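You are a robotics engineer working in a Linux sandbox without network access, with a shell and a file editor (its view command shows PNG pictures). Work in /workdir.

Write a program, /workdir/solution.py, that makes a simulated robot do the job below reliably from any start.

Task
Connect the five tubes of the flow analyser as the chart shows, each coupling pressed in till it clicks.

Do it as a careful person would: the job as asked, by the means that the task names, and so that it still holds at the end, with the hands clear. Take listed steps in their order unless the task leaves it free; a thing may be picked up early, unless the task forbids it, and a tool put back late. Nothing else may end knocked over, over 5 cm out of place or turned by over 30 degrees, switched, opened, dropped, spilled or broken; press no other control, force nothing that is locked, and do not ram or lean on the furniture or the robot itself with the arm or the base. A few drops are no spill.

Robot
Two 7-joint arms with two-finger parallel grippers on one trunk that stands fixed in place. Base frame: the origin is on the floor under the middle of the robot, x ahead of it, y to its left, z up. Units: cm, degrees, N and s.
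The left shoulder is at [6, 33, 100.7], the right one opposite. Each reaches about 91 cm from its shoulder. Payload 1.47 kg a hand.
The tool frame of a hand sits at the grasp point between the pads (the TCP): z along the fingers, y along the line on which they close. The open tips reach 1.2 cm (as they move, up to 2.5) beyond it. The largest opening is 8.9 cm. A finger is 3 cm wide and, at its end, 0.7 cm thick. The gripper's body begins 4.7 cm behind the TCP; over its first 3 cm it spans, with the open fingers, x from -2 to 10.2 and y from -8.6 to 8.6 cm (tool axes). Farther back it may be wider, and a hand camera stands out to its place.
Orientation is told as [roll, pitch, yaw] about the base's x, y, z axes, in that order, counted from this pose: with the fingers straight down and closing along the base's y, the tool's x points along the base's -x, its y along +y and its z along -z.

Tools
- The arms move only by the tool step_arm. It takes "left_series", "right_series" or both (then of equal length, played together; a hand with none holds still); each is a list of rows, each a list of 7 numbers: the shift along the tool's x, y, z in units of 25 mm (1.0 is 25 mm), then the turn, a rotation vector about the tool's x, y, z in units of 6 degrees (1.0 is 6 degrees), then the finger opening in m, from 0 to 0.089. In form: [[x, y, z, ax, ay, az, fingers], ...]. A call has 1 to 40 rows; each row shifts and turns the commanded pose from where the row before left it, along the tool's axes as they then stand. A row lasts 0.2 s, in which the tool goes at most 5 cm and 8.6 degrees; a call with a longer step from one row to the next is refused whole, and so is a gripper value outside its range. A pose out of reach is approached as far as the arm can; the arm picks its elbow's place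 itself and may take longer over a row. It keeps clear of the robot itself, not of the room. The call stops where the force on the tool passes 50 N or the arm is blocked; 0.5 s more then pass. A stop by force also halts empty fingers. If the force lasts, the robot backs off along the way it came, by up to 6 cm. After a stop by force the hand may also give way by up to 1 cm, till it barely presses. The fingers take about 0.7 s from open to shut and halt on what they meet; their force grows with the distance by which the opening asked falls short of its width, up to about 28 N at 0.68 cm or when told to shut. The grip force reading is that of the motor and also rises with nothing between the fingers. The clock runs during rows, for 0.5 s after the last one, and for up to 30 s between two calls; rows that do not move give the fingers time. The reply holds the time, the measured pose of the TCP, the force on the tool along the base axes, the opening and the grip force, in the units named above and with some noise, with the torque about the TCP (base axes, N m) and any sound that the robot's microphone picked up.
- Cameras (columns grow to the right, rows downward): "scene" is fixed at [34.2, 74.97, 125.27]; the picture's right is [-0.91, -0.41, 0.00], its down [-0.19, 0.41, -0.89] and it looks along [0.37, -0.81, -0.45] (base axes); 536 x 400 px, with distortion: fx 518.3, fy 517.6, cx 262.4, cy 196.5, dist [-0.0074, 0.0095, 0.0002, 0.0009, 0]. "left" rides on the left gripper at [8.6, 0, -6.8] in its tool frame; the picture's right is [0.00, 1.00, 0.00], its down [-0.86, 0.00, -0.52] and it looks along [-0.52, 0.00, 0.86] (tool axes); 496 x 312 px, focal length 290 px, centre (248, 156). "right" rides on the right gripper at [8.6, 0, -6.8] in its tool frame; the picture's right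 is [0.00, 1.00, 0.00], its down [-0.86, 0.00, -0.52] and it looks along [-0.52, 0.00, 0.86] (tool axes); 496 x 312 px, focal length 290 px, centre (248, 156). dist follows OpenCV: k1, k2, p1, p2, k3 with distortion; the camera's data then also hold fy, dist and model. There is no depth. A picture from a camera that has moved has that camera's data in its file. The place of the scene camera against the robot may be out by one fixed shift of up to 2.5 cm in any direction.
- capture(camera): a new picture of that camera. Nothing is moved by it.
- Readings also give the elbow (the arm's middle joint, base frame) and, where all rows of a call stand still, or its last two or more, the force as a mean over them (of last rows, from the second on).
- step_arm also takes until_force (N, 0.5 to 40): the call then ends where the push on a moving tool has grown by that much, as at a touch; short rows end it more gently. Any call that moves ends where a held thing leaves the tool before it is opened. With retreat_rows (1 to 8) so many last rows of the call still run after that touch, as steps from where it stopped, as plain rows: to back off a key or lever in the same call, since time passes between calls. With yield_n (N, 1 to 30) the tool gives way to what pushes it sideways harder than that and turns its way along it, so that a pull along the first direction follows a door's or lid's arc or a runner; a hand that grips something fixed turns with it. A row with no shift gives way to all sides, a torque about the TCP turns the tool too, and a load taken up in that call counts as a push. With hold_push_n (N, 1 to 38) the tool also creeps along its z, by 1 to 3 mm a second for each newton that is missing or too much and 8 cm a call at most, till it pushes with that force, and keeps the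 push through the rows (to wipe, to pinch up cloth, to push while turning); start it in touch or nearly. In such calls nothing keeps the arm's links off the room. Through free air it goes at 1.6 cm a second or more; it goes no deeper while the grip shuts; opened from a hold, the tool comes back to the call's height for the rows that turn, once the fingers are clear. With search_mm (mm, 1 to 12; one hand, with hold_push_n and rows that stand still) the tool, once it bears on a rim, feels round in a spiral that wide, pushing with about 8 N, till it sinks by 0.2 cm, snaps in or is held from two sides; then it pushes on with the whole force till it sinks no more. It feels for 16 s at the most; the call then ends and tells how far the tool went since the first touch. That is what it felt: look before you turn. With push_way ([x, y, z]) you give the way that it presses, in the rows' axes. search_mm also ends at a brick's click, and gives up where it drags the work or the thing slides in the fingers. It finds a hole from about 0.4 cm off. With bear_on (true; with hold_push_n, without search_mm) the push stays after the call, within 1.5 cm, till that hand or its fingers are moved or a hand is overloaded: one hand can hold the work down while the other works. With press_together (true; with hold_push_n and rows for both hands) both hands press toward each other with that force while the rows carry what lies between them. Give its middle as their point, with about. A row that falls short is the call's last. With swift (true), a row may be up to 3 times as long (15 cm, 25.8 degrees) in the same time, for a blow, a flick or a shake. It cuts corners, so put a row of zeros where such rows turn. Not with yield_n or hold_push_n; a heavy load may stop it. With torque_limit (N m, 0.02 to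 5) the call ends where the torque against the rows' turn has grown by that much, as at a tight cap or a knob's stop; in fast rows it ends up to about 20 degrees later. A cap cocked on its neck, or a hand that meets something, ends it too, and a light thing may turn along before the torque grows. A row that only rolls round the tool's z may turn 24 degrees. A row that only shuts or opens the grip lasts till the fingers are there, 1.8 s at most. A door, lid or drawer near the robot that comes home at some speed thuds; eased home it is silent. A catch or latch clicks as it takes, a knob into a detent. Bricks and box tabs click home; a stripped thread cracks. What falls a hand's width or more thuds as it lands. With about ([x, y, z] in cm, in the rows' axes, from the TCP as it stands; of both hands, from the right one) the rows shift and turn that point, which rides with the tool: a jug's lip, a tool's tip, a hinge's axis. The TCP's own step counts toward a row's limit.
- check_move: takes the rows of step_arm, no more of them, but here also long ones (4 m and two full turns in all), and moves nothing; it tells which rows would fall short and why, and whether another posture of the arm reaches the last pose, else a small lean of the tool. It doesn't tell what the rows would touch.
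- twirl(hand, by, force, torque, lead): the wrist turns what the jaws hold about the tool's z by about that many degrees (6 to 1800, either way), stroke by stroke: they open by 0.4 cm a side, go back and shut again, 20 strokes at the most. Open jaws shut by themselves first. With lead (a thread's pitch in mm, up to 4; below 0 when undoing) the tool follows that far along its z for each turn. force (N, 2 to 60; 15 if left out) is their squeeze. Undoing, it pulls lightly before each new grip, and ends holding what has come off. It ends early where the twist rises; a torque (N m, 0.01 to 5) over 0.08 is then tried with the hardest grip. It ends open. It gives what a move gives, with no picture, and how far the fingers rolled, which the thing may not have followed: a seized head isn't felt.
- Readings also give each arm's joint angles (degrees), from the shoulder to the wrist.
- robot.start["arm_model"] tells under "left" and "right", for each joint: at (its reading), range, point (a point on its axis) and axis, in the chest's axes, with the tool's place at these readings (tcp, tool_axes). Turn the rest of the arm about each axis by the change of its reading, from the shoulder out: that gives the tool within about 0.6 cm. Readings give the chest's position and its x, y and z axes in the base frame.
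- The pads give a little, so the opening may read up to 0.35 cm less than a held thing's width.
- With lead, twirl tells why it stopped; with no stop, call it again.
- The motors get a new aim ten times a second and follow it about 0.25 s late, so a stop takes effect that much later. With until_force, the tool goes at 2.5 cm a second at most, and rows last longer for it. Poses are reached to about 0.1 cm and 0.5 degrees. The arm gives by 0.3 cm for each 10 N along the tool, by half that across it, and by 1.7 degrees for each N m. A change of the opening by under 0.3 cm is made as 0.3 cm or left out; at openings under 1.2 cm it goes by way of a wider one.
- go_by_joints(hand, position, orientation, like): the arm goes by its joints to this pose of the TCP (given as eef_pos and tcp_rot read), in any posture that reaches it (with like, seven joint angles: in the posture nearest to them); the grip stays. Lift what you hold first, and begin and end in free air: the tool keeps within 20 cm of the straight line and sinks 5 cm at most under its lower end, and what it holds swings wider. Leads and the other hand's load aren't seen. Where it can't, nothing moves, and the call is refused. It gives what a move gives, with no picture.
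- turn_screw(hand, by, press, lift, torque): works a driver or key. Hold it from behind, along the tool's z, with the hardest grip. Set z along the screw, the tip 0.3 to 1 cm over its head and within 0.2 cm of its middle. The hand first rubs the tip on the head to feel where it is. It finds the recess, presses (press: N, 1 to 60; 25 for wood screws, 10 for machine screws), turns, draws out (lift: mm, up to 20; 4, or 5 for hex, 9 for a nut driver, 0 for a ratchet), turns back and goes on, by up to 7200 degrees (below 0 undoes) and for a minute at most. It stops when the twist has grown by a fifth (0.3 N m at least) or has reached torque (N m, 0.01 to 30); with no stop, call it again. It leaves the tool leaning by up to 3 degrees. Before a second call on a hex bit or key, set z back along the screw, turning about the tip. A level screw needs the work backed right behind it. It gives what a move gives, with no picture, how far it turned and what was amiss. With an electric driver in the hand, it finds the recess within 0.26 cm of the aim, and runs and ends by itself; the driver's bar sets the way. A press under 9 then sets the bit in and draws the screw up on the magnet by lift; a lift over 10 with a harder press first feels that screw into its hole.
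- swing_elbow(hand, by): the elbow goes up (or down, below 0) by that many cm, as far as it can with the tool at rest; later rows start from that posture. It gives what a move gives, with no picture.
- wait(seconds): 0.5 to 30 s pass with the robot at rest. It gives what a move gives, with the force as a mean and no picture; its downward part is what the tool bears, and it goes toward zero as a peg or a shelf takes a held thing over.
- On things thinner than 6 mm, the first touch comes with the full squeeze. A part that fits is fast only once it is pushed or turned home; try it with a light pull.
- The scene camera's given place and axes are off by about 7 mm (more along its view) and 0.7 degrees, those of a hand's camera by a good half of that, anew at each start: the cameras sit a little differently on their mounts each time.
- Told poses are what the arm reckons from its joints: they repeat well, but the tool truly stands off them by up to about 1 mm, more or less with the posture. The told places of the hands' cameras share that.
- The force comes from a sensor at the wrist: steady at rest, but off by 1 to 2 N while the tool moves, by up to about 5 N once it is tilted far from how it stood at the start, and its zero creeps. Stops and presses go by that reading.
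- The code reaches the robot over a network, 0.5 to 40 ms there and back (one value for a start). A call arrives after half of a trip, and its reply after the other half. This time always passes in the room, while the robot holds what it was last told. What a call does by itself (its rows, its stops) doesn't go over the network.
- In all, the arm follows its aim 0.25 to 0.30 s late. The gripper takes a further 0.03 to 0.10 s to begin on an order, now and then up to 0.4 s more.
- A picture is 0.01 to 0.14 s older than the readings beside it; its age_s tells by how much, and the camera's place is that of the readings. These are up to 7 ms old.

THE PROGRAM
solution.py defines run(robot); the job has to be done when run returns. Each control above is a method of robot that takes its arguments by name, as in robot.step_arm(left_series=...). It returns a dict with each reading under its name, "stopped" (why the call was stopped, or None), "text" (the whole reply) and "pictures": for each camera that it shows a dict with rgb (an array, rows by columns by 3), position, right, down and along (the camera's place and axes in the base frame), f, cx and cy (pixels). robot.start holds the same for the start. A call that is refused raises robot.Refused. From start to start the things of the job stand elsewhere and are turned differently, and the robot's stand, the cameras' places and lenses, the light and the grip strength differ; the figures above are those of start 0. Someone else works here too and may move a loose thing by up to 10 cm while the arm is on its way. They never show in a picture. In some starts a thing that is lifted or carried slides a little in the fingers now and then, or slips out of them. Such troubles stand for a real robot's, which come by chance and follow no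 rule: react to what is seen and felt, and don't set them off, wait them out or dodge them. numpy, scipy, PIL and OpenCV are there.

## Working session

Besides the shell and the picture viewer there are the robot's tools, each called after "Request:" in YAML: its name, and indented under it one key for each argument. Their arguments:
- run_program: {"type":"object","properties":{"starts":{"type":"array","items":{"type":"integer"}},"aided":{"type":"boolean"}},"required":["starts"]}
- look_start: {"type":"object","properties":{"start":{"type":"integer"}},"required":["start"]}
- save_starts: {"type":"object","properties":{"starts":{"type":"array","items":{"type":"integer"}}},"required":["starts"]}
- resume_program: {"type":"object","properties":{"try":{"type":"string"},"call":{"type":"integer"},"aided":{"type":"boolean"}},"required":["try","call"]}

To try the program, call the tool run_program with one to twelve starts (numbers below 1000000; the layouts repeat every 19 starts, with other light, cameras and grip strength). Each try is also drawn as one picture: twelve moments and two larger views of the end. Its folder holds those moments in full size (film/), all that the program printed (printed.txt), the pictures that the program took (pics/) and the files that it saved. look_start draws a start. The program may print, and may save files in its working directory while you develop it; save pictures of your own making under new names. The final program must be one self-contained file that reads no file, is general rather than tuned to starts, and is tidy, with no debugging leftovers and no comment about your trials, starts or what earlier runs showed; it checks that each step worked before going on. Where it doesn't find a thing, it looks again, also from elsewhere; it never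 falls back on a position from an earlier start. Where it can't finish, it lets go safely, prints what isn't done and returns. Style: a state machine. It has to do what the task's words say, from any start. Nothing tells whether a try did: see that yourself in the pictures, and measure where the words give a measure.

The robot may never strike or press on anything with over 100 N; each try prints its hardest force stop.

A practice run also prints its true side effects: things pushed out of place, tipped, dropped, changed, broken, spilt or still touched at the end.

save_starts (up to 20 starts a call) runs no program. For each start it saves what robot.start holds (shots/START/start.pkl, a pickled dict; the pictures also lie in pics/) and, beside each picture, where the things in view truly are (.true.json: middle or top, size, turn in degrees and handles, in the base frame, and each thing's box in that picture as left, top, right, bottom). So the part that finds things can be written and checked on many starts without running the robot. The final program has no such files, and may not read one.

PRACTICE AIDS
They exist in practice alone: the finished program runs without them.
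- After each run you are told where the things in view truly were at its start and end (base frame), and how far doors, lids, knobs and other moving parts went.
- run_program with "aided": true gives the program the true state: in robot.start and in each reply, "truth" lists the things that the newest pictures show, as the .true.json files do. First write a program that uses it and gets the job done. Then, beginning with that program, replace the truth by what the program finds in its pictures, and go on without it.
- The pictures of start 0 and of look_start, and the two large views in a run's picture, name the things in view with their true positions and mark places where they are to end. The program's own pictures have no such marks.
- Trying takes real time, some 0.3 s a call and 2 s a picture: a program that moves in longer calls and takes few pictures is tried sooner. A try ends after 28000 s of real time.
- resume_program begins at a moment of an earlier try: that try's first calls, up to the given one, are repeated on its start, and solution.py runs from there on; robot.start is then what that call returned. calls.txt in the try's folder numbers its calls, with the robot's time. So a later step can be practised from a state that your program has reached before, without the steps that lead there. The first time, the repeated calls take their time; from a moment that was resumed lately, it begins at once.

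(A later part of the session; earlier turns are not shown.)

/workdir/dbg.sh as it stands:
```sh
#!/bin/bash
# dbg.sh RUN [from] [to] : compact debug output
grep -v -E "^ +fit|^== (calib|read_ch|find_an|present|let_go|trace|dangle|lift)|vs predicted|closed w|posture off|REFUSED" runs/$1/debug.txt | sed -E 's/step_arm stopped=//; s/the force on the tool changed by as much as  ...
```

```bash
cd /workdir && cat src/55_couplings.py
```

```text
# ---------------------------------------------------------------- couplings
# A coupling's pose is the middle of its body and a frame: z the way its pin points, x the way its spigot does.

GOOD_FIT = 0.72


def outline(middle, axis, eye):
    """Points on the outline of a coupling's body as the eye sees it, and a weight for each."""
    along = ((eye - middle) * axis).sum(-1, keepdims=True)
    across = eye - middle - along * axis
    edge = np.arccos(np.minimum(1, BODY_RADIUS / (norm(across) + 1e-9)))[..., None]
    arc, ones = np.linspace(-0.9, 0.9, 10), np.ones(10)
    flank = np.minimum(1, edge / 0.8) * ones
    angles, levels, weights = [], [], []
    for end in (-1, 1):
        facing = end * along > BODY_HALF
        angles += [np.where(facing, np.pi + arc * (np.pi - edge), arc * edge), end * edge * ones]
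        levels += [end * ones, arc]
        weights += [np.where(facing, 1, flank), flank]
    angles, levels, weights = (np.concatenate(part, axis=-1) for part in (angles, levels, weights))
    first, axis = unit(across)[..., None, :], axis[..., None, :]
    rim = np.cos(angles)[..., None] * first + np.sin(angles)[..., None] * np.cross(axis, first)
    return middle[..., None, :] + BODY_HALF * levels[:, None] * axis + BODY_RADIUS * rim, weights


def misfits(view, colour, middle, axis, slack=0.0):
    """How many pixels the points of the body's outline lie outside the colour's edge, and a weight for each."""
    points, weights = outline(middle, axis, view.eye)
    pixels = view.project(points)[0] + slack
    return view.sample(view.edges(colour), pixels), weights * view.shows(pixels) * (1 - view.sample(view.fingers, pixels))


def fit_body(views, colour, guess, spread, slack=1.5):
    """The pose near the guess whose outline fits the views, as the last one places it; and the share that fits in each.

    spread tells how far off the guess may be: along its x, y and z, and round its x and y.
    Each view may be off by a pixel or two, the last one by slack.
    """
    spread = np.concatenate([spread, np.full(2 * len(views) - 2, 1.5), [slack, slack]])

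    def pose(x):
        return guess[0] + guess[1] @ x[:3], guess[1] @ rotation([x[3], x[4], 0])

    def measure(x):
        middle, frame = pose(x)
        return np.array([misfits(v, colour, middle, frame[:, 2], s) for v, s in zip(views, x[5:].reshape(-1, 2))]).swapaxes(0, 1)

    def errors(x, weights, scale):
        off = measure(x)[0] / scale
        return np.concatenate([(0.7 * weights * np.sign(off) * np.sqrt(np.log1p(off ** 2))).ravel(), x / spread])

    x, steps = np.zeros(len(spread)), np.array(list(itertools.product(np.linspace(-1.5, 1.5, 13), repeat=2)))
    off, weights = misfits(views[-1], colour, guess[0], guess[1][:, 2], slack * steps[:, None])
    x[-2:] = slack * steps[np.argmin(0.5 * (weights * np.log1p(off ** 2 / 4)).sum(axis=1) + norm(steps) ** 2)]
    for scale in (2.5, 1.0):
        x = least_squares(errors, x, args=(measure(x)[1], scale), x_scale=spread, max_nfev=15, ftol=1e-3).x
    (middle, frame), (off, weights), last = pose(x), measure(x), views[-1]
    whole = np.array([outline(middle, frame[:, 2], view.eye)[1].sum() for view in views])
    leeway = np.array([[max(1.3, 0.07 * view.focal / norm(middle - view.eye))] for view in views])
    shares = (weights * (np.abs(off) < leeway)).sum(axis=1) / np.maximum(weights.sum(axis=1), 0.7 * whole)
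    return (middle + last.axes[:, :2] @ x[-2:] * last.project(middle)[1] / last.focal, frame), shares


def meets_body(eye, rays, middle, axis, margin=0.0):
    """How far each unit ray from the eye goes till it meets the body (infinite if it misses), and whether it meets a face."""
    start = eye - middle
    height, climb = (start * axis).sum(-1), (rays * axis).sum(-1) + 1e-9
    a, b = 1 - climb ** 2 + 1e-9, (start * rays).sum(-1) - height * climb
    spread = b ** 2 - a * ((start ** 2).sum(-1) - height ** 2 - (BODY_RADIUS + margin) ** 2)
    root, half = np.sqrt(np.maximum(spread, 0)), (BODY_HALF + margin) / np.abs(climb)
    wall, face = (-b - root) / a, -height / climb - half
    enters, leaves = np.maximum(wall, face), np.minimum((root - b) / a, half - height / climb)
    return np.where((spread > 0) & (enters < leaves), enters, np.inf), face > wall


def stub_evidence(view, colour, coupling, roots, ways, pale, coloured=()):
    """How well the view shows stubs that stick out of the body from these roots: pale at some distances, coloured at others."""
    middle, axis = coupling[0], coupling[1][:, 2]
    tint = view.tint(colour)
    typical = np.median(view.sample(tint, view.project(middle + np.linspace(-1.2, 1.2, 9)[:, None] * axis)[0]))
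    points = roots[:, None] + ways[:, None] * np.array([*pale, *coloured])[:, None]
    rays, distance = unit(points - view.eye), norm(points - view.eye)
    across = unit(np.cross(rays, ways[:, None]))[..., None, :] * np.array([-0.52, -0.15, 0, 0.15, 0.52])[:, None]
    pixels = view.project(points[..., None, :] + across)[0]
    hue, grey = np.minimum(1, view.sample(tint, pixels) / max(typical, 0.2)), view.sample(view.grey, pixels)
    inner, outer = (meets_body(view.eye, rays, middle, axis, margin)[0] for margin in (-0.08, 0.1))
    shown = view.shows(pixels[..., 2, :]) * (1 - view.sample(view.fingers, pixels[..., 2, :]))
    in_front, clear = np.isfinite(inner) & (inner > distance), np.isinf(outer)
    hole = np.interp(hue[..., ::4].max(axis=-1) - hue[..., 1:4].min(axis=-1), [0.1, 0.5], [-0.7, 2])
    contrast = np.abs(grey[..., 1:4, None] - grey[..., None, ::4]).min(axis=-1).max(axis=-1) / grey.mean(axis=-1)
    stub = np.interp(contrast, [0.03, 0.2], [-0.6, 0.8]) - 1.2 * np.clip(2 * hue[..., 2] - 0.8, 0, 1)
    tube = np.interp(hue[..., 1:4].max(axis=-1), [0.25, 0.65], [-1.3, 1.3])
    evidence = shown * np.where(np.arange(points.shape[1]) < len(pale), in_front * hole + clear * stub, clear * tube)
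    return evidence.sum(axis=1) / len(pale)


def oriented(views, colour, coupling):
    """The coupling's pose, turned so that its pin and its spigot are where the views show them; and how sure that is."""
    turns = about(UP, np.linspace(-np.pi, np.pi, 72, endpoint=False))
    frames = coupling[1] @ np.concatenate([turns, about(X, np.pi) @ turns])
    pins, ways = frames[:, :, 2], frames[:, :, 0]
    score = 0.3 * ways[:, 2]
    for view in views:
        seen, (share,) = fit_body([view], colour, coupling, [0.15, 0.15, 0.15, 0.01, 0.01])
        pin = stub_evidence(view, colour, seen, seen[0] + BODY_HALF * pins, pins, (0.15, 0.4, 0.65, 0.9))
        spigot = stub_evidence(view, colour, seen, seen[0] - SPIGOT_OFFSET * pins, ways, (0.87, 1.03, 1.2), (1.5, 1.7))
        score += np.interp(share, [0.2, 0.6], [0, 1]) * (pin + spigot)
    score = ndimage.uniform_filter1d(score.reshape(2, -1), 3, mode="wrap").ravel()
    best = frames[score.argmax()]
    rivals = (pins @ best[:, 2] < 0) | (ways @ best[:, 0] < 0.75)
    return (coupling[0], best), score.max() - score[rivals].max()


def best_body(views, colour, seeds):
    """The body near these points that matches the views best, and the share of its outline that fits in each."""
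    random, patches = np.random.default_rng(0), []
    for view in views:
        rays = unit(seeds.mean(axis=0) + random.uniform(-2.4, 2.4, (600, 3)) - view.eye)
        pixels, _ = view.project(view.eye + rays)
        inside = -view.sample(view.edges(colour), pixels) * norm(seeds[0] - view.eye) / view.focal
        patches.append(rays[view.shows(pixels) & (inside > 0.33)][:30])

    def mismatch(middles, axes):
        """Low if the outlines follow the colour's edge and leave none of its thick patches uncovered."""
        cost = 0.0
        for view, rays in zip(views, patches):
            off, weights = misfits(view, colour, middles, axes)
            off *= norm(middles - view.eye)[:, None] / view.focal
            cost += (weights * np.interp(off, [-0.4, 0, 0.4], [0, -1, 0.7])).sum(axis=1)
            cost += 0.8 * np.isinf(meets_body(view.eye, rays, middles[:, None], axes[:, None], -0.15)[0]).sum(axis=1)
        return cost

    middles, axes = random.choice(seeds, 1500) + random.normal(0, 0.15, (1500, 3)), unit(random.normal(0, 1, (1500, 3)))
    for spread in (0.25, 0.15):
        best = np.repeat(np.argsort(mismatch(middles, axes))[:40], 20)
        middles, axes = (part[best] + random.normal(0, spread, (800, 3)) for part in (middles, axes))
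        axes = unit(axes)
    cost, fits = mismatch(middles, axes), []
    while len(fits) < 2 and cost.min() < np.inf and not any(np.all(shares > GOOD_FIT) for _, shares in fits):
        best = cost.argmin()
        cost[(np.abs(axes @ axes[best]) > 0.9) & (norm(middles - middles[best]) < 0.8)] = np.inf
        fits.append(fit_body(views, colour, (middles[best], frame_from(axes[best], UP)), [1, 1, 1, 0.5, 0.5]))
    return min(fits, key=lambda fit: mismatch(fit[0][0][None], fit[0][1][None, :, 2]) - 20 * fit[1].sum())


def find_couplings(views, colour, low, high):
    """The couplings of this colour that the views show between two corners.

    Each comes with how sure its orientation is, and with its support: about the number of views that show all its outline.
    """
    grid = np.stack(np.meshgrid(*(np.arange(a, b, 0.45) for a, b in zip(low, high))), axis=-1).reshape(-1, 3)
    score, solid = np.zeros(len(grid)), np.zeros(len(grid))
    for view in views:
        pixels, distance = view.project(grid)
        inside = -view.sample(view.edges(colour), pixels) * distance / view.focal
        shown = view.shows(pixels) & (view.sample(view.blind(colour), pixels) < 0.5)
        score += np.interp(inside, [-0.3, 0.3, 0.65, 1.0, 1.5], [-0.6, 0, 1, 1, 0]) * shown
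        solid += shown & (inside > 0.4) & (inside < 1.3)
        hopeful = score > -0.7
        grid, score, solid = grid[hopeful], score[hopeful], solid[hopeful]
    grid, score = (part[(solid >= 2) & (score > 0.8)] for part in (grid, score))
    found = []
    for _ in range(4):
        if not len(grid):
            break
        apart = norm(grid - grid[score.argmax()])
        coupling, shares = best_body(views, colour, grid[(apart < 1.7) & (score > 0.6 * score.max())])
        spent = apart < 1.2
        if np.sort(shares)[-2] > 0.5 and shares.sum() > 1.25:
            found.append((*oriented(views, colour, coupling), shares.sum()))
            spent |= norm(grid - coupling[0]) < 2.2
        grid, score = grid[~spent], score[~spent]
    return found


def shows_coupling(views, colour, place):
    """Whether two or more of the views show something of this colour and as thick as a coupling at this place."""
    depths = [-v.sample(v.edges(colour), pixels) * distance / v.focal * v.shows(pixels)
              for v in views for pixels, distance in [v.project(place[None])]]
    return np.sum(np.array(depths) > 0.35) >= 2


def grip_pose(coupling, slant, turn):
    """The tool pose that holds a coupling by its top end, with its spigot in the gap between the fingers.

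    The fingers slant from its axis toward the side of the hand's camera; turn is 0 where the spigot is on that side too.
    """
    middle, frame = coupling
    fingers = frame @ about(UP, turn) @ about(Y, slant)
    tips = middle + (1 - np.abs(np.sin(slant)))[..., None] * frame[..., 2]
    return tips - apply(fingers, FINGER_TIP * UP - np.multiply.outer(np.clip(2 * slant, -0.5, 0.5), X)), fingers


def snagging(tools, ends):
    """A cost for each series of tool poses in which a tube from the fingers to these ends is swept across the hand's camera."""
    x, y, z = np.moveaxis(np.einsum("...i,...ij->...j", ends - tools[0], tools[1]), -1, 0)
    crosses = (y[:, 1:] * y[:, :-1] < 0) & (x[:, 1:] > 0)
    return (crosses * np.interp(np.arctan2(FINGER_TIP - z, x)[:, 1:], [0.25, 0.7], [0, 15])).sum(axis=1)


def upright(port, height, ways):
    """The poses of a coupling with its pin's tip this high over the port and its spigot heading these ways."""
    return np.tile(port + (height + TIP_OFFSET) * UP, (len(ways), 1)), frame_from(-UP, heading(ways))


class Load:
    """A coupling in a hand, with its pose in the tool frame."""

    def __init__(self, hand, colour, tool, coupling):
        self.hand, self.colour = hand, colour
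        self.middle = (coupling[0] - tool[0]) @ tool[1] * [1, 0, 1]
        self.frame = frame_from(coupling[1][:, 2] @ tool[1] * [1, 0, 1], coupling[1][:, 0] @ tool[1])

    def coupling(self, tool):
        return tool[0] + tool[1] @ self.middle, tool[1] @ self.frame

    def tool(self, coupling):
        frame = coupling[1] @ self.frame.T
        return coupling[0] - apply(frame, self.middle), frame

    def measure(self, view, random, least):
        """Tells how far the body has slid, by a view of this hand's camera; and corrects the pose if that is this much."""
        eye, count = (view.eye - view.tool[0]) @ view.tool[1], 3000
        sights = (self.middle - eye) @ about(Y, np.linspace(-0.27, 0.27, 120))
        rays = unit(sights[:, None] + np.outer([-0.6, -0.48, -0.36, 0.36, 0.48, 0.6], Y)).reshape(-1, 3)
        tint = view.sample(view.tint(self.colour), view.project(view.eye + rays @ view.tool[1].T)[0])
        coloured = np.interp(tint / max(0.3, np.percentile(tint, 90)), [0.25, 0.5], [0, 1])
        slides = random.normal(0, 1, (count, 3)) * random.choice([0.15, 0.3, 0.5], (count, 1))
        frames = about(Y, 0.25 * slides[:, 1]) @ self.frame
        middles = self.middle + slides * [1, 0, 1] + 0.8 * (frames[:, :, 2] - self.frame[:, 2])
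        distance, face = meets_body(eye, rays, middles[:, None], frames[:, None, :, 2])
        score = (np.isfinite(distance) * (coloured - np.where(face, 0.5, 1.2) * (1 - coloured))).sum(axis=1)
        weights = np.exp((score - score.max()) / 5)
        slide = weights @ middles / weights.sum() - self.middle
        if norm(slide) > least:
            self.middle, self.frame = self.middle + slide, frame_from(weights @ frames[:, :, 2], self.frame[:, 0])
        return norm(slide)

    def hold(self):
        """The tube as it hangs from this coupling."""
        return Hold(self.hand, self.colour, self.middle, [(self.frame[:, 0], TUBE_LENGTH + SPIGOT_REACH)], self)


class Hold:
    """A tube that hangs from a hand, which pinches it or holds one of its couplings, the load.

    Each free end is taken for a stiff arm on a springy joint just outside the fingers, which its coupling's weight bends.
    """

    STIFF_LENGTH, SAG = 6.0, 0.9

    def __init__(self, hand, colour, point, ends, load=None):
        """point is where the tube is held, and ends has the way and the length of each free end, in the tool frame."""
        self.hand, self.colour, self.point, self.ends, self.load = hand, colour, point, ends, load

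    @property
    def longest(self):
        return max(length for _, length in self.ends)

    def place(self, tool):
        return tool[0] + apply(tool[1], self.point)

    @staticmethod
    def stub(length):
        return np.interp(length, [4, 14], [2.0, 3.5])

    def joint(self, tool, end):
        way, length = end
        return self.place(tool) + self.stub(length) * apply(tool[1], way)

    def hanging(self, tool, end):
        """About where this end's coupling hangs."""
        way, length = end
        reach = self.SAG * (length + SPIGOT_REACH - self.stub(length))
        return self.joint(tool, end) + reach * unit(apply(tool[1], way) - (reach / self.STIFF_LENGTH) ** 2 * UP)

    def strands(self, tool):
        """Points along the free ends."""
        return np.concatenate([np.linspace(self.joint(tool, end), self.hanging(tool, end), 10, axis=-2) for end in self.ends], axis=-2)

    def swung(self, coupling, start, goals):
        """Where the first end's coupling comes to hang as the hand goes from start to each goal."""
        end, turn = self.ends[0], goals[1] @ start[1].T
        arm = coupling[0] - self.joint(start, end)
        droop, way = (norm(arm) / self.STIFF_LENGTH) ** 2, unit(arm)
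        stretch = droop * -way[2] + np.sqrt(max(0, 1 - droop ** 2 * (1 - way[2] ** 2)))
        trust = np.interp(droop, [0.8, 2.5], [1, 0])
        unloaded = unit(trust * unit(stretch * way + droop * UP) + (1 - trust) * start[1] @ end[0])
        before, after = unit(unloaded - droop * UP), unit(turn @ unloaded - droop * UP)
        turn = tipping(turn @ unloaded, after) @ turn @ tipping(before, unloaded)
        return self.joint(goals, end) + turn @ arm, turn @ coupling[1]
```

```bash
cd /workdir && cat src/00_head.py src/30_rig.py
```

```text
"""Connects the five tubes of the flow analyser as its chart shows.

One hand pinches a tube and lifts it, so that its couplings hang free. The other hand takes
each coupling by its top end, sets it over its port and presses it in till it clicks.
Lengths are in cm and angles in radians, unless a name says otherwise.
"""
import itertools

import cv2
import numpy as np
from scipy import ndimage, sparse
from scipy.optimize import least_squares
from scipy.sparse.csgraph import connected_components, dijkstra, minimum_spanning_tree
from scipy.spatial import cKDTree
from scipy.spatial.transform import Rotation

HANDS = ("left", "right")
OTHER = {"left": "right", "right": "left"}
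SIDE = {"left": 1.0, "right": -1.0}
COLOURS = ("red", "orange", "yellow", "green", "blue")
X, Y, UP = np.eye(3)

# The analyser, measured from the middle of its row of ports (back, left, up).
PORT_PITCH = 4.0
PORTS = np.array([[0.0, (4.5 - k) * PORT_PITCH, 0.0] for k in range(10)])
TABLE_LEVEL, TABLE_EDGE = -5.0, -13.5
FIXTURES = {
    "table": ((TABLE_EDGE - 2, -50, -80), (70, 50, TABLE_LEVEL)),
    "wall": ((-100, -200, -80), (100, -51, 150)),
    "cabinet": ((0, 52, -80), (100, 200, 150)),
    "case": ((-2.75, -20.8, -6), (14.0, 20.8, 0)),
    "pump": ((6.5, 10.5, -1), (13.5, 17.5, 1.8)),
    "coil": ((8.8, -6.5, -1), (11.5, 6.5, 2.3)),
    "heater and cell": ((7.0, -19.9, -1), (13.0, -8.4, 2.6)),
    "left rail": ((-3.0, 25.2, -6), (24.3, 27.7, -2.9)),
    "right rail": ((-1.0, -27.7, -6), (16.8, -25.2, -2.9)),
    "feet": ((4.5, -23.3, -6), (6.9, 23.3, -4.5)),
    "left rail's feet": ((-5.0, 25.2, -6), (26.3, 27.7, -4.5)),
    "right rail's feet": ((-3.0, -27.7, -6), (19.0, -25.2, -4.5)),
}
GROUNDS = ["table", "case", "left rail", "right rail"]

# The chart, measured from the middle of its row of dots (into the board, left, up its slope).
CHART_PITCH, CHART_LEAN = 3.78, np.radians(30)
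CHART_BOARD = (0, -21.2, -14.6), (12, 21.2, 16)

# A coupling, measured from the middle of its body, and its tube.
BODY_HALF, BODY_RADIUS, TIP_OFFSET = 1.5, 0.75, 2.75
SPIGOT_OFFSET, SPIGOT_REACH = 0.15, 1.35
TUBE_LENGTH, TUBE_RADIUS = 30.0, 0.19
SEATED_DEPTH = 1.15

# The hand, in its tool frame.
FINGER_TIP = 2.47
CAMERA_AT = np.array([8.65, 0.0, -6.78])
CAMERA_AXES = np.array([[0.0, -0.856, -0.517], [1.0, 0.0, 0.0], [0.0, -0.517, 0.856]])
FINGERS_DOWN = np.diag([-1.0, 1.0, -1.0])


class Setback(Exception):
    """A step didn't work out, and the job has to take stock."""



# ---------------------------------------------------------------- moving

class Rig:
    """The robot: its readings, and moves that are checked against the room, the other arm and loose things."""

    MARGIN, LEAST_MARGIN = 3.5, 1.5
    # A start and a stop spread over one swing of a hanging tube leave it at rest.
    EASING = np.array([0.1, 0.2, 0.2, 0.2, 0.2, 0.1])

    def __init__(self, robot):
        self.robot, self.state = robot, robot.start
        chest = np.array(self.state["chest position"])
        self.arms = {h: Arm(self.state["arm_model"][h], chest, self.state["chest axes"]) for h in HANDS}
        self.asked = {h: min(8.9, self.width(h)) for h in HANDS}
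        self.cameras = {h: Camera(h) for h in HANDS}
        self.random = np.random.default_rng(0)
        self.room = Room()
        self.room.put("trunk", [-20, -13, -100], [11, 13, 25], chest)
        self.loops = self.loose = np.zeros((0, 4))

    def pose(self, hand):
        return np.array(self.state[hand + "_eef_pos"]), frame_from_angles(self.state[hand + "_tcp_rot"])

    def joints(self, hand, count=1):
        return np.tile(np.radians(self.state[hand + "_joint angles"]), (count, 1))

    def width(self, hand):
        return self.state[hand + "_gripper_width"]

    def heard(self, sound):
        return sound in str(self.state.get("heard"))

    def balls(self, hand, q=None, opening=None):
        return self.arms[hand].balls(self.joints(hand) if q is None else q, self.asked[hand] if opening is None else opening)

    def room_gaps(self, hand, q, opening=None):
        return self.room.gaps(*self.balls(hand, q, opening))

    def link_gap(self, hand, q):
        """For each posture, the room that the arm has behind its hand."""
        centres, radii = self.balls(hand, q)
        count = len(Arm.LINK_RADII)
        return self.room.gaps(centres[:, :count], radii[:count]).min(axis=1)

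    def loops_gap(self, balls):
        return gap_between(balls, (self.loops[:, :3], self.loops[:, 3]))

    def gaps(self, hand, q):
        """For each posture, its distance from each box of the room, from the other arm and, last, from loose things."""
        balls = self.balls(hand, q)
        return np.column_stack([self.room.gaps(*balls), gap_between(balls, self.balls(OTHER[hand])),
                                gap_between(balls, (self.loose[:, :3], self.loose[:, 3])) + 2])

    def look(self, hand):
        picture = self.robot.capture(camera=hand)["pictures"][hand]
        return View(picture, self.cameras[hand], self.pose(hand), self.width(hand))

    def still_rows(self, hand, count, **options):
        self.state = self.robot.step_arm(**{hand + "_series": [[0] * 6 + [self.asked[hand] / 100]] * count}, **options)

    def fingers(self, hand, opening):
        if opening != self.asked[hand]:
            self.asked[hand] = opening
            self.still_rows(hand, 2)

    def shut(self, hand):
        """Shuts a hand that should be empty; if something is between its fingers, draws back from that first."""
        for _ in range(3):
            self.fingers(hand, 0)
            if self.width(hand) < 0.12:
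                break
            self.empty(hand)

    def let_go(self, hand, opening, distance=9.0):
        """Opens the hand and draws it clear; if a tube holds it back, it goes back and tries another way."""
        self.fingers(hand, opening)
        start = self.pose(hand)
        for attempt in range(4):
            if self.withdraw(hand, distance, 0.3 * attempt):
                break
            self.glide({hand: between(start, self.pose(hand), 0.4)}, step=1.0, until_force=5)
        if not Arm.plain(self.joints(hand))[0]:
            self.tip_down(hand, 1.2)

    def empty(self, hand):
        """Lets go, and then opens wide with the fingers down, so that nothing stays hanging on them."""
        self.let_go(hand, 3.5)
        self.fingers(hand, 7)
        self.tip_down(hand, 0.3)

    def glide(self, goals, rolls=None, step=3.0, turn=0.13, eased=False, **options):
        """Moves the hands in straight lines to their goals, in steps of this size. Tells whether they got there."""
        starts, rolls = {h: self.pose(h) for h in goals}, {**dict.fromkeys(HANDS, 0.0), **(rolls or {})}
        spans = [max(norm(goal[0] - starts[h][0]) / step,
                     (norm(turn_between(starts[h][1], goal[1] @ about(UP, -rolls[h]))) + abs(rolls[h])) / turn)
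                 for h, goal in goals.items()]
        count, done = max(1, int(np.ceil(max(spans)))), 0.0
        for steps in np.array_split(np.full(count, 1 / count), (count + 34) // 35):
            shares = done + np.cumsum([0, *np.convolve(steps, self.EASING if eased else 1)])
            done = shares[-1]
            if not self.play({h: [between(starts[h], goal, share, rolls[h]) for share in shares] for h, goal in goals.items()},
                             **options):
                return False
        return all(self.is_at(h, goal) for h, goal in goals.items())

    def play(self, ways, **options):
        """Moves each hand from the first of its poses through the others. Tells whether nothing stopped it."""
        series = {}
        for hand, poses in ways.items():
            pos, frame = map(np.array, zip(*poses))
            to_tool = np.swapaxes(frame[:-1], 1, 2)
            shift = apply(to_tool, np.diff(pos, axis=0)) / 2.5
            spin = apply(to_tool, turn_between(frame[:-1], frame[1:])) / np.radians(6)
            series[hand + "_series"] = np.insert(np.hstack([shift, spin]), 6, self.asked[hand] / 100, axis=1).tolist()
        self.state = self.robot.step_arm(**series, **options)
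        return not (self.state["stopped"] or "out of reach" in self.state["text"])

    def is_at(self, hand, goal):
        pos, frame = self.pose(hand)
        return norm(pos - goal[0]) < 0.7 and norm(turn_between(frame, goal[1])) < 0.06

    def glides(self, hand, goals, roll=0.0, count=8, alone=True, start=None):
        """The postures along straight moves to these goals, from here or from the postures start, and a cost for each.

        The cost is infinite if the way isn't clear. The other arm counts only if this one moves alone.
        """
        arm = self.arms[hand]
        way, made = arm.follow(self.joints(hand, len(goals[0])) if start is None else start, goals, count, roll)
        cost, heeded = np.full(len(made), np.inf), np.s_[:, :-1 if alone else -2]
        if made.any():
            now = self.gaps(hand, self.joints(hand))[heeded]
            gaps = self.gaps(hand, way[made].reshape(-1, 7))[heeded].reshape(made.sum(), count, -1)
            clear = (gaps > np.minimum(self.LEAST_MARGIN, now - 0.3)).all(axis=(1, 2))
            strain = arm.strain(way[made])
            tight = np.maximum(0, self.MARGIN - gaps[:, count // 2:].min(axis=(1, 2)))
            cost[made] = np.where(clear, 4 * strain[:, -1] + 2 * strain.max(axis=1) + tight, np.inf)
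        return way, cost

    def withdraw(self, hand, distance, veer):
        """Draws the hand back by up to this distance, along its fingers or veering off them. Tells whether nothing held it."""
        pos, frame = self.pose(hand)
        aside = heading(np.array(self.random.uniform(-np.pi, np.pi)))
        wanted = distance * frame @ unit(veer * aside - UP)
        shifts = (wanted + self.random.normal(0, 0.2 * distance, (60, 3))) * self.random.uniform(0.3, 1, (60, 1))
        shifts[0], rolls = wanted, self.random.normal(0, veer, 60)
        goals = pos + shifts, frame @ about(UP, rolls)
        cost = self.glides(hand, goals, rolls, count=4)[1] + norm(shifts - wanted)
        if cost.min() == np.inf:
            return True
        self.glide({hand: pick(goals, cost.argmin())}, step=0.5, turn=0.05, until_force=4)
        return not self.state["stopped"]

    def tip_down(self, hand, most):
        """Tips the fingers to within this angle of straight down, and so that the wrist isn't bent back."""
        pos, frame = self.pose(hand)
        shifts = self.random.normal(0, 3, (100, 3))
        goals = tipped_down((pos + shifts, np.tile(frame, (100, 1, 1))), self.random.uniform(0.3, most, 100))
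        way, cost = self.glides(hand, goals, count=5)
        cost += 0.3 * norm(shifts) + 20 * ~Arm.plain(way[:, -1])
        if cost.min() < np.inf:
            self.glide({hand: pick(goals, cost.argmin())})

    def reach(self, hand, pos, frame, cost):
        """Takes the hand through free air to the best of these poses. Tells whether it could."""
        q, index = self.arms[hand].postures(pos, frame)
        gap = self.gaps(hand, q).min(axis=1)
        total = cost[index] + 4 * self.arms[hand].strain(q) + 0.4 * norm(q - self.joints(hand))
        total += 0.3 * np.maximum(0, self.MARGIN + 4 - gap)
        fit = (gap > self.MARGIN) & Arm.plain(q)
        return any(self.travel(hand, q[i]) for i in [i for i in np.argsort(total) if fit[i]][:6])

    def route(self, hand, goal, anchor, leash):
        """Postures that lead to the goal clear of everything, with the tool within leash of the anchor; or None."""
        arm, start = self.arms[hand], self.joints(hand)[0]
        needed = np.minimum(self.MARGIN, self.gaps(hand, np.array([start, goal])).min(axis=0) - 0.15)

        def clear(a, b):
            way = np.linspace(a, b, 3 + int(np.abs(b - a) @ [14, 14, 10, 10, 6, 6, 3]))
            return norm(arm.forward(way)[0] - anchor).max() < leash and (self.gaps(hand, way) > needed).all()

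        if clear(start, goal):
            return [goal]
        ahead, behind = [], []
        for spread in (0.15, 0.3, 0.5, 0.8):
            vias = start + self.random.uniform(0, 1, (150, 1)) * (goal - start)
            vias = np.clip(vias + self.random.normal(0, spread, vias.shape), arm.low + 0.1, arm.high - 0.1)
            vias = vias[(self.gaps(hand, vias) > needed + 1).all(axis=1) & Arm.plain(vias)]
            vias = vias[norm(arm.forward(vias)[0] - anchor) < leash]
            for via in sorted(vias, key=lambda v: norm(v - start) + norm(v - goal))[:50]:
                first, second = clear(start, via), clear(via, goal)
                if first and second:
                    return [via, goal]
                ahead += [via] * int(first)
                behind += [via] * int(second)
        pairs = sorted(itertools.product(ahead, behind), key=lambda pair: norm(pair[0] - pair[1]))
        return next(([a, b, goal] for a, b in pairs[:100] if clear(a, b)), None)

    def travel(self, hand, goal, anchor=0.0, leash=np.inf):
        """Takes the arm to this posture by its joints. Tells whether there was a way."""
        way = self.route(hand, goal, anchor, leash)
        return way is not None and all(self.swing(hand, q) for q in way)

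    def swing(self, hand, goal, depth=0):
        """One straight move of the joints, halved where the tool would sweep too wide or the robot declines."""
        start = self.joints(hand)[0]
        pos, frame, _, _ = self.arms[hand].forward(np.linspace(start, goal, 13))
        sag = min(pos[0, 2], pos[-1, 2]) - pos[:, 2].min()
        if depth == 3 or (segment_distance(pos, pos[0], pos[-1]).max() < 12 and sag < 3):
            try:
                self.state = self.robot.go_by_joints(hand=hand, position=pos[-1].tolist(), like=np.degrees(goal).tolist(),
                                                     orientation=angles_from_frame(frame[-1]).tolist())
            except self.robot.Refused:
                if depth == 3:
                    return False
            else:
                if self.state["stopped"]:
                    raise Setback(f"the {hand} arm was stopped on its way")
                return True
        return all(self.swing(hand, q, depth + 1) for q in ((start + goal) / 2, goal))

    def look_from(self, hand, eye, target, scatter=4.0):
        """A view of the target from near this eye, or None."""
        count = 120
        shifts = self.random.normal(0, scatter, (count, 3)) * self.random.uniform(0, 1.5, (count, 1))
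        swings = self.random.normal(0, 0.4, count)
        poses = camera_pose(eye + shifts, target, heading(swings) + 0.3 * UP)
        return self.look(hand) if self.reach(hand, *poses, norm(shifts) / 2 + np.abs(swings)) else None

    def look_round(self, hand, target, distance, earlier):
        """A view of the target from this distance and from another side than the earlier views, or None."""
        count = 200
        rise = self.random.uniform(0.05, 0.9, count)[:, None]
        sides = bearing(self.arms[hand].shoulder - target) + self.random.uniform(-1.1, 1.1, count)
        ways = np.cos(rise) * heading(sides) + np.sin(rise) * UP
        eyes = target + distance * ways
        cost = np.zeros(count)
        before = [unit(view.eye - target) for view in earlier]
        for way in before:
            cost += 25 * np.maximum(0, 0.6 - norm(ways - way))
        if len(before) > 1:
            cost += 10 * np.maximum(0, 0.3 - np.abs(ways @ unit(np.cross(*before[-2:]))))
        centres, radii = self.balls(OTHER[hand])
        sight = np.linspace(target + 4 * ways, eyes, 10, axis=1)
        cost += 3 * np.maximum(0, 3 - gap_between((sight, np.zeros(10)), (centres[0], radii)))
        past_fingers = 0.25 * self.random.choice([-1, 1], (count, 1)) * heading(sides + np.pi / 2) - 0.05 * UP
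        return self.look(hand) if self.reach(hand, *camera_pose(eyes, target + distance * past_fingers, UP), cost) else None

    def park(self, hand):
        """Takes the hand out of the way, high up beside the robot's chest."""
        home = self.arms[hand].shoulder + [36, -4 * SIDE[hand], 10]
        if norm(self.pose(hand)[0] - home) > 8:
            shifts = self.random.normal(0, 3, (60, 3))
            frames = frame_from(self.random.normal(0, 0.2, (60, 3)) + [0.7, 0, -0.7], UP)
            if not self.reach(hand, home + shifts, frames, norm(shifts) / 2):
                raise Setback(f"the {hand} hand can't get out of the way")
```

```bash
cd /workdir && cat src/40_view.py src/50_tubes.py
```

```text
# ---------------------------------------------------------------- pictures

HUES = {"red": (-20, 12), "orange": (12, 34), "yellow": (34, 70), "green": (100, 175), "blue": (219, 255)}


class Camera:
    """What has been learnt of a hand's camera: its colour cast, and how it sits on its mount (shift, turn)."""

    def __init__(self, hand):
        self.hand, self.gains, self.mount = hand, None, np.zeros(6)

    def balanced(self, rgb):
        rgb = rgb.astype(np.float32)
        if self.gains is None:
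            grey = rgb[(rgb.min(axis=2) > 40) & (rgb.max(axis=2) < 245)]
            self.gains = 120 / np.median(grey) / np.median(grey / grey.mean(axis=1, keepdims=True), axis=0)
        return (rgb * self.gains / 255).astype(np.float32)


class View:
    """One picture of a hand's camera, with its place and its colours sorted."""

    def __init__(self, picture, camera, tool, opening):
        self.camera, self.tool, self.opening = camera, tool, opening
        self.told_eye = tool[0] + tool[1] @ CAMERA_AT
        axes = np.column_stack([picture["right"], picture["down"], picture["along"]])
        self.told_axes = Rotation.from_matrix(axes).as_matrix()
        self.focal, self.centre = picture["f"], np.array([picture["cx"], picture["cy"]]) - 0.5
        self.rgb = camera.balanced(picture["rgb"])
        self.grey = self.rgb.mean(axis=2)
        self.size = np.array(self.grey.shape[::-1])
        self.hue, self.saturation, self.chroma = self.tints(0.6)
        vivid = (self.saturation > 0.22) & (self.chroma > 0.075)
        vivid &= self.chroma > 0.45 * cv2.dilate(self.chroma, np.ones((3, 3)))
        self.masks = {c: vivid & (self.hue >= low) & (self.hue < high) for c, (low, high) in HUES.items()}
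        red, yellow = (cv2.dilate(cv2.erode(self.masks[c].astype(np.uint8), np.ones((2, 2))), np.ones((7, 7)))
                       for c in ("red", "yellow"))
        self.masks["orange"] &= red & yellow == 0
        self.vivid = np.any(list(self.masks.values()), axis=0)
        self.cache = {}
        self.settle()
        self.fingers = self.finger_mask().astype(np.float32)

    def tints(self, blur):
        """Maps of hue (in degrees, from -60), saturation and chroma."""
        hue, saturation, value = cv2.split(cv2.cvtColor(cv2.GaussianBlur(self.rgb, (0, 0), blur), cv2.COLOR_RGB2HSV))
        return (hue + 60) % 360 - 60, saturation, saturation * value

    def settle(self):
        """Takes over the camera's present calibration."""
        self.eye = self.told_eye + self.told_axes @ self.camera.mount[:3]
        self.axes = self.told_axes @ rotation(self.camera.mount[3:])

    def project(self, points):
        local = (points - self.eye) @ self.axes
        depth = np.maximum(local[..., 2], 1e-3)
        return local[..., :2] / depth[..., None] * self.focal + self.centre, depth

    def rays(self, pixels):
        flat = (np.asarray(pixels, float) - self.centre) / self.focal
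        return np.concatenate([flat, np.ones_like(flat[..., :1])], axis=-1) @ self.axes.T

    def on_level(self, pixels, level):
        rays = self.rays(pixels)
        return self.eye + rays * ((level - self.eye[2]) / np.minimum(rays[..., 2], -1e-3))[..., None]

    def shows(self, pixels):
        return ((pixels > 1) & (pixels < self.size - 2)).all(axis=-1)

    @staticmethod
    def sample(image, pixels):
        flat = pixels.reshape(-1, 2)
        return ndimage.map_coordinates(image, flat.T[::-1], order=1, mode="nearest").reshape(pixels.shape[:-1])

    def ridges(self, colour):
        """Maps of the depth inside this colour's mask, of nearness to its middle line, and of where it could hide."""
        if colour not in self.cache:
            mask = self.masks[colour].astype(np.uint8)
            inside = cv2.distanceTransform(mask, cv2.DIST_L2, 5)
            smooth = cv2.GaussianBlur(inside, (0, 0), 1.1)
            middle = smooth / np.maximum(cv2.dilate(smooth, np.ones((5, 5))), 0.3)
            covered = cv2.dilate((self.vivid & (mask == 0)).astype(np.uint8), np.ones((3, 3)))
            self.cache[colour] = cv2.dilate(inside, np.ones((3, 3))), middle, np.maximum(covered, self.fingers)
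        return self.cache[colour]

    def edges(self, colour):
        """A map of how far each pixel lies outside the things of this colour, below 0 inside them, even in deep shade."""
        if ("edges", colour) not in self.cache:
            (hue, saturation, chroma), (low, high) = self.tints(1.2), HUES[colour]
            shaded = (hue >= low - 6) & (hue < high + 6) & (saturation > 0.36) & (chroma > 0.022) & (chroma < 0.12)
            shaded &= chroma > 0.4 * cv2.dilate(chroma, np.ones((5, 5)))
            mask = self.masks[colour] | shaded
            peak = cv2.dilate(self.chroma * mask, np.ones((5, 5)))
            fringe = (peak > 0) & (self.chroma > 0.5 * peak) & (self.hue >= low - 6) & (self.hue < high + 6) & ~self.vivid
            mask = (mask | fringe).astype(np.uint8)
            inside, outside = (cv2.distanceTransform(m, cv2.DIST_L2, 5) for m in (mask, 1 - mask))
            self.cache["edges", colour] = cv2.GaussianBlur(np.minimum(outside, 99) - inside + mask - 0.5, (0, 0), 0.7)
        return self.cache["edges", colour]

    def blind(self, colour):
        """A map of where a thing of this colour could hide: behind a gripper, or behind a thing of another colour."""
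        if ("blind", colour) not in self.cache:
            dark = cv2.morphologyEx(((self.grey < 0.2) & (self.saturation < 0.3)).astype(np.uint8), cv2.MORPH_OPEN, np.ones((7, 7)))
            others = cv2.dilate(dark | self.vivid & ~self.masks[colour], np.ones((3, 3))) * (self.edges(colour) > -1)
            self.cache["blind", colour] = np.maximum(others, self.fingers)
        return self.cache["blind", colour]

    def tint(self, colour):
        """A map of the saturation of whatever has about this colour."""
        low, high = HUES[colour]
        return self.saturation * (self.hue > low - 10) * (self.hue < high + 10) * np.minimum(1, self.chroma / 0.025)

    def finger_mask(self, margin=0.35):
        """The pixels that the hand's own fingers hide."""
        mask, pad = np.zeros(self.grey.shape, np.uint8), self.opening / 2
        knuckle = 5.2 + 0.45 * self.opening
        parts = [((FINGER_TIP, pad + 0.65), (1.3, pad + 0.65)), ((1.4, pad + 1.4), (-1.5, pad + 1.6)),
                 ((-1.2, pad + 2.2), (-4.0, knuckle))]
        for side, part in itertools.product((-1, 1), parts):
            corners = [(x * (1.5 + margin), side * y, z + margin)
                       for z, outer in part for x in (-1, 1) for y in (pad - margin, outer + margin)]
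            pixels, _ = self.project(self.tool[0] + np.array(corners) @ self.tool[1].T)
            cv2.fillConvexPoly(mask, cv2.convexHull(np.clip(pixels, -2000, 2000).astype(np.int32)), 1)
        return (mask > 0) & (cv2.dilate((self.grey < 0.27).astype(np.uint8), np.ones((5, 5))) > 0)


# ---------------------------------------------------------------- tubes

def votes(view, colour, points, room):
    """For each point: up to 1 if the view shows the colour's middle line there, -1 if it shows none, 0 if it can't."""
    _, middle, covered = view.ridges(colour)
    pixels, _ = view.project(points)
    shown = view.shows(pixels)
    vote = np.zeros(shown.shape)
    vote[shown] = 2 * view.sample(middle, pixels[shown]) - 1
    against = vote < 0
    excused = view.sample(covered, pixels[against]) > 0.3
    for name in ("case", "left rail", "right rail", "pump", "heater and cell"):
        excused |= room.hides(name, view.eye, points[against])
    vote[against] *= np.where(excused, 0.05, 1)
    return vote


def triangulate(views, colour, room, low, high):
    """Points between two corners at which the views agree on this colour, how thick it is there, and how sure."""
    found = [np.zeros((0, 5))]
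    for view in views:
        pixels = np.argwhere(view.masks[colour] & (view.ridges(colour)[1] > 0.88))[:, ::-1]
        rays = unit(view.rays(pixels)) + 1e-9
        walls = np.array([low - view.eye, high - view.eye])[:, None] / rays
        near, far = np.maximum(5, walls.min(axis=0).max(axis=1)), walls.max(axis=0).min(axis=1)
        inside = np.flatnonzero(far > near + 1)
        keep = inside[np.unique(np.round(rays * far[:, None] / 0.25)[inside], axis=0, return_index=True)[1]]
        if not len(keep):
            continue
        steps = np.arange(0, (far - near)[keep].max(), 0.15)
        points = view.eye + rays[keep, None] * np.maximum(far[keep, None] - steps, near[keep, None])[..., None]
        score = -3.0 * (room.distances(points, ["case", "left rail", "right rail"]).min(-1) < -0.1)
        for other in views:
            if norm(other.eye - view.eye) > 3:
                score += votes(other, colour, points, room)
        best = np.arange(len(keep)), (score - 0.015 * steps).argmax(axis=1)
        points, score = points[best][score[best] > 0.5], score[best][score[best] > 0.5]
        radii = []
        for other in views:
            at, depth = other.project(points)
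            radius = (other.sample(other.ridges(colour)[0], at) - 0.5) * depth / other.focal
            radii.append(np.where(other.shows(at) & (radius > 0), radius, 0))
        found.append(np.column_stack([points, np.sort(radii, axis=0)[-2], score]))
    found = np.vstack(found)
    found = found[room.distances(found[:, :3], ["chart"])[:, 0] > 0.9]
    return found[:, :3], found[:, 3], found[:, 4]


def has_moved(before, after, colour, known, top):
    """Whether something of this colour has moved between two views from one place, lower down than the point top.

    Things of the known colour move anyway.
    """
    counts = []
    for view, other in ((before, after), (after, before)):
        alike = cv2.dilate(other.chroma * (other.tint(colour) > 0), np.ones((5, 5)))
        excused = cv2.dilate(np.maximum(view.masks[known], other.blind(colour)), np.ones((5, 5)))
        new = view.masks[colour] & (alike < 0.4 * view.chroma) & (excused == 0)
        counts.append(new[max(0, int(view.project(top)[0][1])):].sum())
    return min(counts) > 30


def groups(points, link):
    """A label for each point, the same for points that steps no longer than link join."""
    return connected_components(sparse.csr_matrix(norm(points[:, None] - points) < link), directed=False)[1]


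class Tube:
    """One tube as some views show it: points along it, points of its couplings, and its course with gaps bridged."""

    def __init__(self, views, colour, room, low, high):
        self.colour = colour
        points, radii, score = triangulate(views, colour, room, low, high)
        sure = score > min(1.2, 0.7 * (len(views) - 1) - 0.1)
        points, thick = points[sure], radii[sure] > 0.5
        self.bodies = [body for body in self.clusters(self.thinned(points[thick]), 0.8) if len(body) >= 4][:2]
        self.body_points = np.vstack([np.zeros((0, 3)), *self.bodies])
        points = self.thinned(points)
        if self.bodies and len(points):
            points = points[cKDTree(self.body_points).query(points)[0] > 0.95]
        self.points = np.vstack([np.zeros((0, 3)), *(part for part in self.clusters(points, 0.8) if len(part) >= 4)])
        self.apart = norm(self.points[:, None] - self.points)
        self.along, self.course = self.apart, self.balls()[:, :3]
        if len(self.points):
            bridges = minimum_spanning_tree(self.apart).toarray()
            bridges[bridges > 6] = 0
            self.along = dijkstra(np.maximum(bridges, self.apart * (self.apart < 0.75)), directed=False)
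            hidden = [np.linspace(*self.points[ends], int(bridges[tuple(ends)] / 0.3)) for ends in np.argwhere(bridges > 0.8)]
            self.course = np.vstack([self.course, *hidden])

    @staticmethod
    def thinned(points):
        """The points that aren't strays, each drawn to the middle of its neighbours, about 0.3 cm apart."""
        near = norm(points[:, None] - points) < 0.5
        count = near.sum(axis=1)
        points = ((near @ points) / np.maximum(count, 1)[:, None])[count >= 3]
        return points[np.unique(np.round(points / 0.3), axis=0, return_index=True)[1]]

    @staticmethod
    def clusters(points, link):
        if not len(points):
            return []
        labels = groups(points, link)
        return sorted((points[labels == k] for k in set(labels)), key=len, reverse=True)

    def root(self, body):
        """The index of the point at which the tube leaves this coupling."""
        near = self.apart < 1.3
        lopsided = norm(near @ self.points / near.sum(axis=1)[:, None] - self.points)
        return np.argmin(np.abs(norm(self.points - body.mean(axis=0)) - SPIGOT_REACH) - 3 * lopsided)

    def spots(self):
        """The places by which the tube may be picked up."""
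        everything = self.balls()
        for body in self.bodies:
            middle = body.mean(axis=0)
            distance = norm(everything[:, :3] - middle)
            yield Spot(self.colour, middle, body, BODY_RADIUS, 0.0, everything[distance > 2.6], everything[distance.argmax(), :3])
        roots = [self.root(body) for body in self.bodies if len(self.points)]
        from_end, taken = self.along[roots].min(axis=0, initial=np.inf) + 0.3, []
        for index in np.argsort(np.abs(from_end - 5.5)):
            near = np.flatnonzero(self.apart[index] < 1.4)
            if from_end[index] > 1.7 and len(near) > 5 and not (self.apart[index, taken] < 0.9).any():
                taken.append(index)
                along = np.where(np.isfinite(self.along[index]), self.along[index], self.apart[index])
                rest = np.delete(everything, np.flatnonzero(along < 2.6), axis=0)
                piece = self.points[near[np.argsort(from_end[near])]]
                yield Spot(self.colour, self.points[index], piece, TUBE_RADIUS, from_end[index], rest, self.points[along.argmax()])

    def balls(self):
        return np.vstack([np.insert(self.points, 3, TUBE_RADIUS, axis=1), np.insert(self.body_points, 3, 0.7, axis=1)])

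    def distance(self, place):
        """How far the tube stays from an upright coupling's axis at this place."""
        return segment_distance(self.course, place, place + 2 * UP).min(initial=np.inf)

    def gap(self, points):
        """How far the tube stays from these points, seen from above; 0 if either is unknown."""
        apart = norm((self.course[:, None] - points)[..., :2])
        return apart.min() if apart.size else 0.0

    def rises_over(self, other):
        """For each place where this tube crosses the other one or nearly touches it, how much higher it lies there."""
        offset = self.course[:, None] - other.course
        weights = np.maximum(0, 1.2 - norm(offset[..., :2])) ** 2
        near = np.flatnonzero(weights.any(axis=1))
        labels = groups(self.course[near], 1.2) if len(near) else []
        places = [near[labels == k] for k in set(labels)]
        return [np.average(offset[at, :, 2], weights=weights[at]) for at in places if weights[at].sum() > 0.3]


class Spot:
    """A place by which a tube may be picked up: a short piece of the tube itself, or the body of one of its couplings."""

    def __init__(self, colour, point, piece, radius, from_end, rest, far_end):
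        """piece has the points of what is to be gripped, from the side of the nearer end; rest has the tube's other balls."""
        self.colour, self.point, self.piece, self.radius, self.rest, self.far_end = colour, point, piece, radius, rest, far_end
        self.is_body = radius == BODY_RADIUS
        self.opening, self.widest = (3.6, 3.3) if self.is_body else (1.7, 0.5)
        self.from_end = min(from_end, TUBE_LENGTH - 8)
        _, spread, axes = np.linalg.svd(piece - piece.mean(axis=0), full_matrices=False)
        self.tangent = axes[0] * np.copysign(1, axes[0] @ (piece[0] - point))
        self.stray = 0.0 if self.is_body else norm(spread[1:]) / np.sqrt(len(piece))


class Pinch:
    """A pose in which the finger tips can close on a spot."""

    def __init__(self, spot, point, pose, cost):
        self.spot, self.pose, self.cost = spot, pose, cost
        self.in_tool = (point - pose[0]) @ pose[1]

    @property
    def shallow(self):
        """Whether the finger tips only just reach past the spot, so that they have to feel for the ground."""
        return self.in_tool[2] > FINGER_TIP - 0.5

    def offset(self, view):
        """How far to the side of its known place the view shows the spot, or None if it doesn't show it there."""
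        shifts = np.linspace(-1.2, 1.2, 49)
        pixels, _ = view.project(self.spot.piece + shifts[:, None, None] * self.pose[1][:, 1])
        score = view.sample(view.ridges(self.spot.colour)[1], pixels).mean(axis=1) - 0.1 * np.abs(shifts)
        return shifts[score.argmax()] * self.pose[1][:, 1] if score.max() > 0.4 else None

    def hold(self, hand):
        """The tube as it hangs from this pinch. An end that is too short for another hand to take doesn't count."""
        way, length = np.copysign(1, self.spot.tangent @ self.pose[1][:, 0]) * X, self.spot.from_end
        ends = [(way, length), (UP if self.spot.is_body else -way, TUBE_LENGTH - length)]
        return Hold(hand, self.spot.colour, self.in_tool, sorted((end for end in ends if end[1] > 3.5), key=lambda end: end[1]))


def pinch_frames(tangent):
    """Tool frames whose fingers close across this tangent, and a cost for each."""
    side, yaw, pitch, roll = np.array([
        turns for turns in itertools.product((1, -1), (0, -0.4, 0.4, -0.8, 0.8), (0, -0.25, 0.25, -0.55, 0.55, -0.85, 0.85),
                                             (0, -0.16, 0.16, -0.45, 0.45)) if abs(turns[1]) < 0.5 or abs(turns[2]) > 0.5]).T
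    slope = np.arctan2(tangent[2], norm(tangent[:2]))
    costs = 6 * yaw ** 2 + 1.5 * np.abs(roll) + 0.8 * np.abs(pitch) + 1.5 * (pitch + side * slope) ** 2
    upright = frame_from(-UP, heading(bearing(tangent) + yaw) * side[:, None])
    return upright @ about(X, roll) @ about(Y, pitch), costs


def pinches(spot, clutter, room, arms):
    """The pinches at this spot that the hand has room for, with a cost: low near an end and with nothing else in them.

    clutter holds the points and radii of all other tubes.
    """
    if spot.stray > 0.3 or abs(spot.tangent[2]) > 0.85 and not spot.is_body:
        return []
    point, balls = spot.point.copy(), hand_balls(spot.opening)
    above_ground = room.distances(point, GROUNDS).min() - spot.radius
    flat = above_ground < 0.26 and room.distances(point - (spot.radius + 0.3) * UP, GROUNDS).min() < 0
    if flat:
        point[2] -= above_ground
    frames, cost = pinch_frames(unit(spot.tangent * [1, 1, 0]) if spot.is_body else spot.tangent)
    awkward = np.min([arm.awkwardness(point - FINGER_TIP * frames[:, :, 2], frames) for arm in arms], axis=0)
    frames, cost, awkward = frames[awkward < 12], cost[awkward < 12], awkward[awkward < 12]
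    depths = np.array([0.9, 0.7, 0.55, 0.4, 0.28, 0.17])
    lowest = -np.sign(np.round(frames[:, 2, 0], 2))[:, None] * frames[:, :, 0] * (above_ground < 0.8)
    pos = point - 1.1 * lowest[:, None] + (depths[:, None] - FINGER_TIP) * frames[:, None, :, 2]
    gaps = room.gaps(place_balls(balls, pos, frames[:, None]), balls[:, 3])
    least = np.array([name == "table" or flat and name in GROUNDS for name in room.boxes]) * -0.42 + 0.3
    fits = (gaps > np.maximum(least, 0.1 if spot.is_body else -1)).all(axis=2)
    deepest = fits.argmax(axis=1)
    pos, gaps = pos[np.arange(len(pos)), deepest], gaps[np.arange(len(pos)), deepest]

    others = np.vstack([spot.rest, clutter])
    others = others[norm(others[:, :3] - point) < 9]
    crowding = (finger_gap(np.einsum("fpi,fij->fpj", others[:, :3] - pos[:, None], frames), spot.opening) - others[:, 3])
    crowding = crowding.min(axis=1, initial=1.0)

    cost += 8 * np.maximum(0, 0.5 - crowding) + 4 * spot.stray + np.interp(depths[deepest], [0.17, 0.28, 0.9], [2, 0.7, 0])
    cost += 2 * np.maximum(0, 1 - np.delete(gaps, list(room.boxes).index("table"), axis=1).min(axis=1))
    cost += np.interp(spot.from_end, [2, 4, 5, 7, 10, 15, 30], [4, 2.5, 0, 0, 1.5, 3, 2]) + 0.2 * awkward
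    return [Pinch(spot, point, (pos[k], frames[k]), cost[k]) for k in np.flatnonzero(fits.any(axis=1) & (crowding > -0.5))]
```

```bash
cd /workdir && ./dbg.sh 025_start91 | grep -n -i -E "sway|setback|pinch|survey" | head -70; cat pic.py
```

```text
2:survey [18] t24 | seated []
3:pinch [43] t48 | pinch orange right at [1.0 -15.8 0.4] cost 3.4 from_end 5.4 tilt 0
4:sway [54] t82
10:inspect [105] t175 |SETBACK no orange coupling is seen hanging from the left hand
12:survey [128] t254 | seated []
13:pinch [156] t283 | pinch blue left at [-12.7 1.6 -4.7] cost 1.3 from_end 7.6 tilt 0
14:sway [167] t321
29:survey [255] t513 | seated [3, 6]
30:pinch [274] t537 | pinch green left at [-9.4 2.2 -4.1] cost 1.3 from_end 5.3 tilt 33
44:survey [368] t743 | seated [3, 6, 7, 8]
45:pinch [387] t762 | pinch orange left at [20.1 31.0 -2.6] cost 3.1 from_end 6.5 tilt 29
46:sway [397] t796
59:plug [488] t993 | slid 0.1 | [492] went: [-0.0, -0.1, -0.8] | slid 0.1 | CLEAR | [500] went: [-0.1, -0.1, -0.8] | slid 0.1 | CLEAR | [508] went: [-0.0, -0.0, -0.8] | slid 0.1 | CLEAR | [516] went: [-0.0, -0.0, -0.8] | slid 0.1 | CLEAR | [524] went: [-0.0, -0.0, -0.7] |SETBACK the orange coupling doesn't click into port 10
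61:survey [530] t1082 | seated [3, 6, 7, 8, 9]
71:survey [612] t1256 | seated [3, 6, 7, 8, 9, 10]
72:pinch [631] t1276 | pinch yellow left at [15.3 25.1 -0.4] cost 3.0 from_end 9.3 tilt 29
73:sway [641] t1306 | MOVED red | MOVED red | MOVED red |SETBACK the red tube hangs on the yellow one
75:survey [657] t1360 | seated [3, 6, 7, 8, 9, 10]
76:pinch [685] t1392 | pinch red left at [15.5 42.1 -2.7] cost 3.4 from_end 5.6 tilt 32
77:sway [695] t1429 | MOVED yellow | MOVED yellow | MOVED yellow |SETBACK the yellow tube hangs on the red one
79:survey [711] t1481 | seated [3, 6, 7, 8, 9, 10]
80:pinch [740] t1509 | pinch yellow left at [9.8 43.6 -3.8] cost 2.9 from_end 7.4 tilt 26
81:sway [751] t1546 | MOVED red | MOVED red | MOVED red |SETBACK the red tube hangs on the yellow one
83:survey [769] t1597 | seated [3, 6, 7, 8, 9, 10]
84:pinch [795] t1626 | pinch red left at [7.9 30.9 -4.3] cost 3.1 from_end 7.5 tilt 32
85:sway [806] t1663 | MOVED yellow | MOVED yellow | MOVED yellow |SETBACK the yellow tube hangs on the red one
# pic.py RUN a b [cols] [scale]: pictures of calls a..b, or a list a,b,c
from off import *
d=sorted(glob.glob('/workdir/runs/%s*'%sys.argv[1]))[0]; L=readlog(d)
if ',' in sys.argv[2]: ns=[int(x) for x in sys.argv[2].split(',') if x]; rest=sys.argv[3:]
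else: ns=range(int(sys.argv[2]),int(sys.argv[3])+1); rest=sys.argv[4:]
ims=[];lab=[]
for n in ns:
    if n<len(L) and L[n][0]=='capture':
        h=L[n][1]['camera']; im=L[n][2]['pictures'][h]['rgb'][...,::-1]; ims.append((255*(im/255.)**0.75).astype(np.uint8)); lab.append('%d %s'%(n,h[0]))
grid(ims,'v/a.png',int(rest[0]) if rest else 3,float(rest[1]) if len(rest)>1 else 1,labels=lab); print(lab)
```

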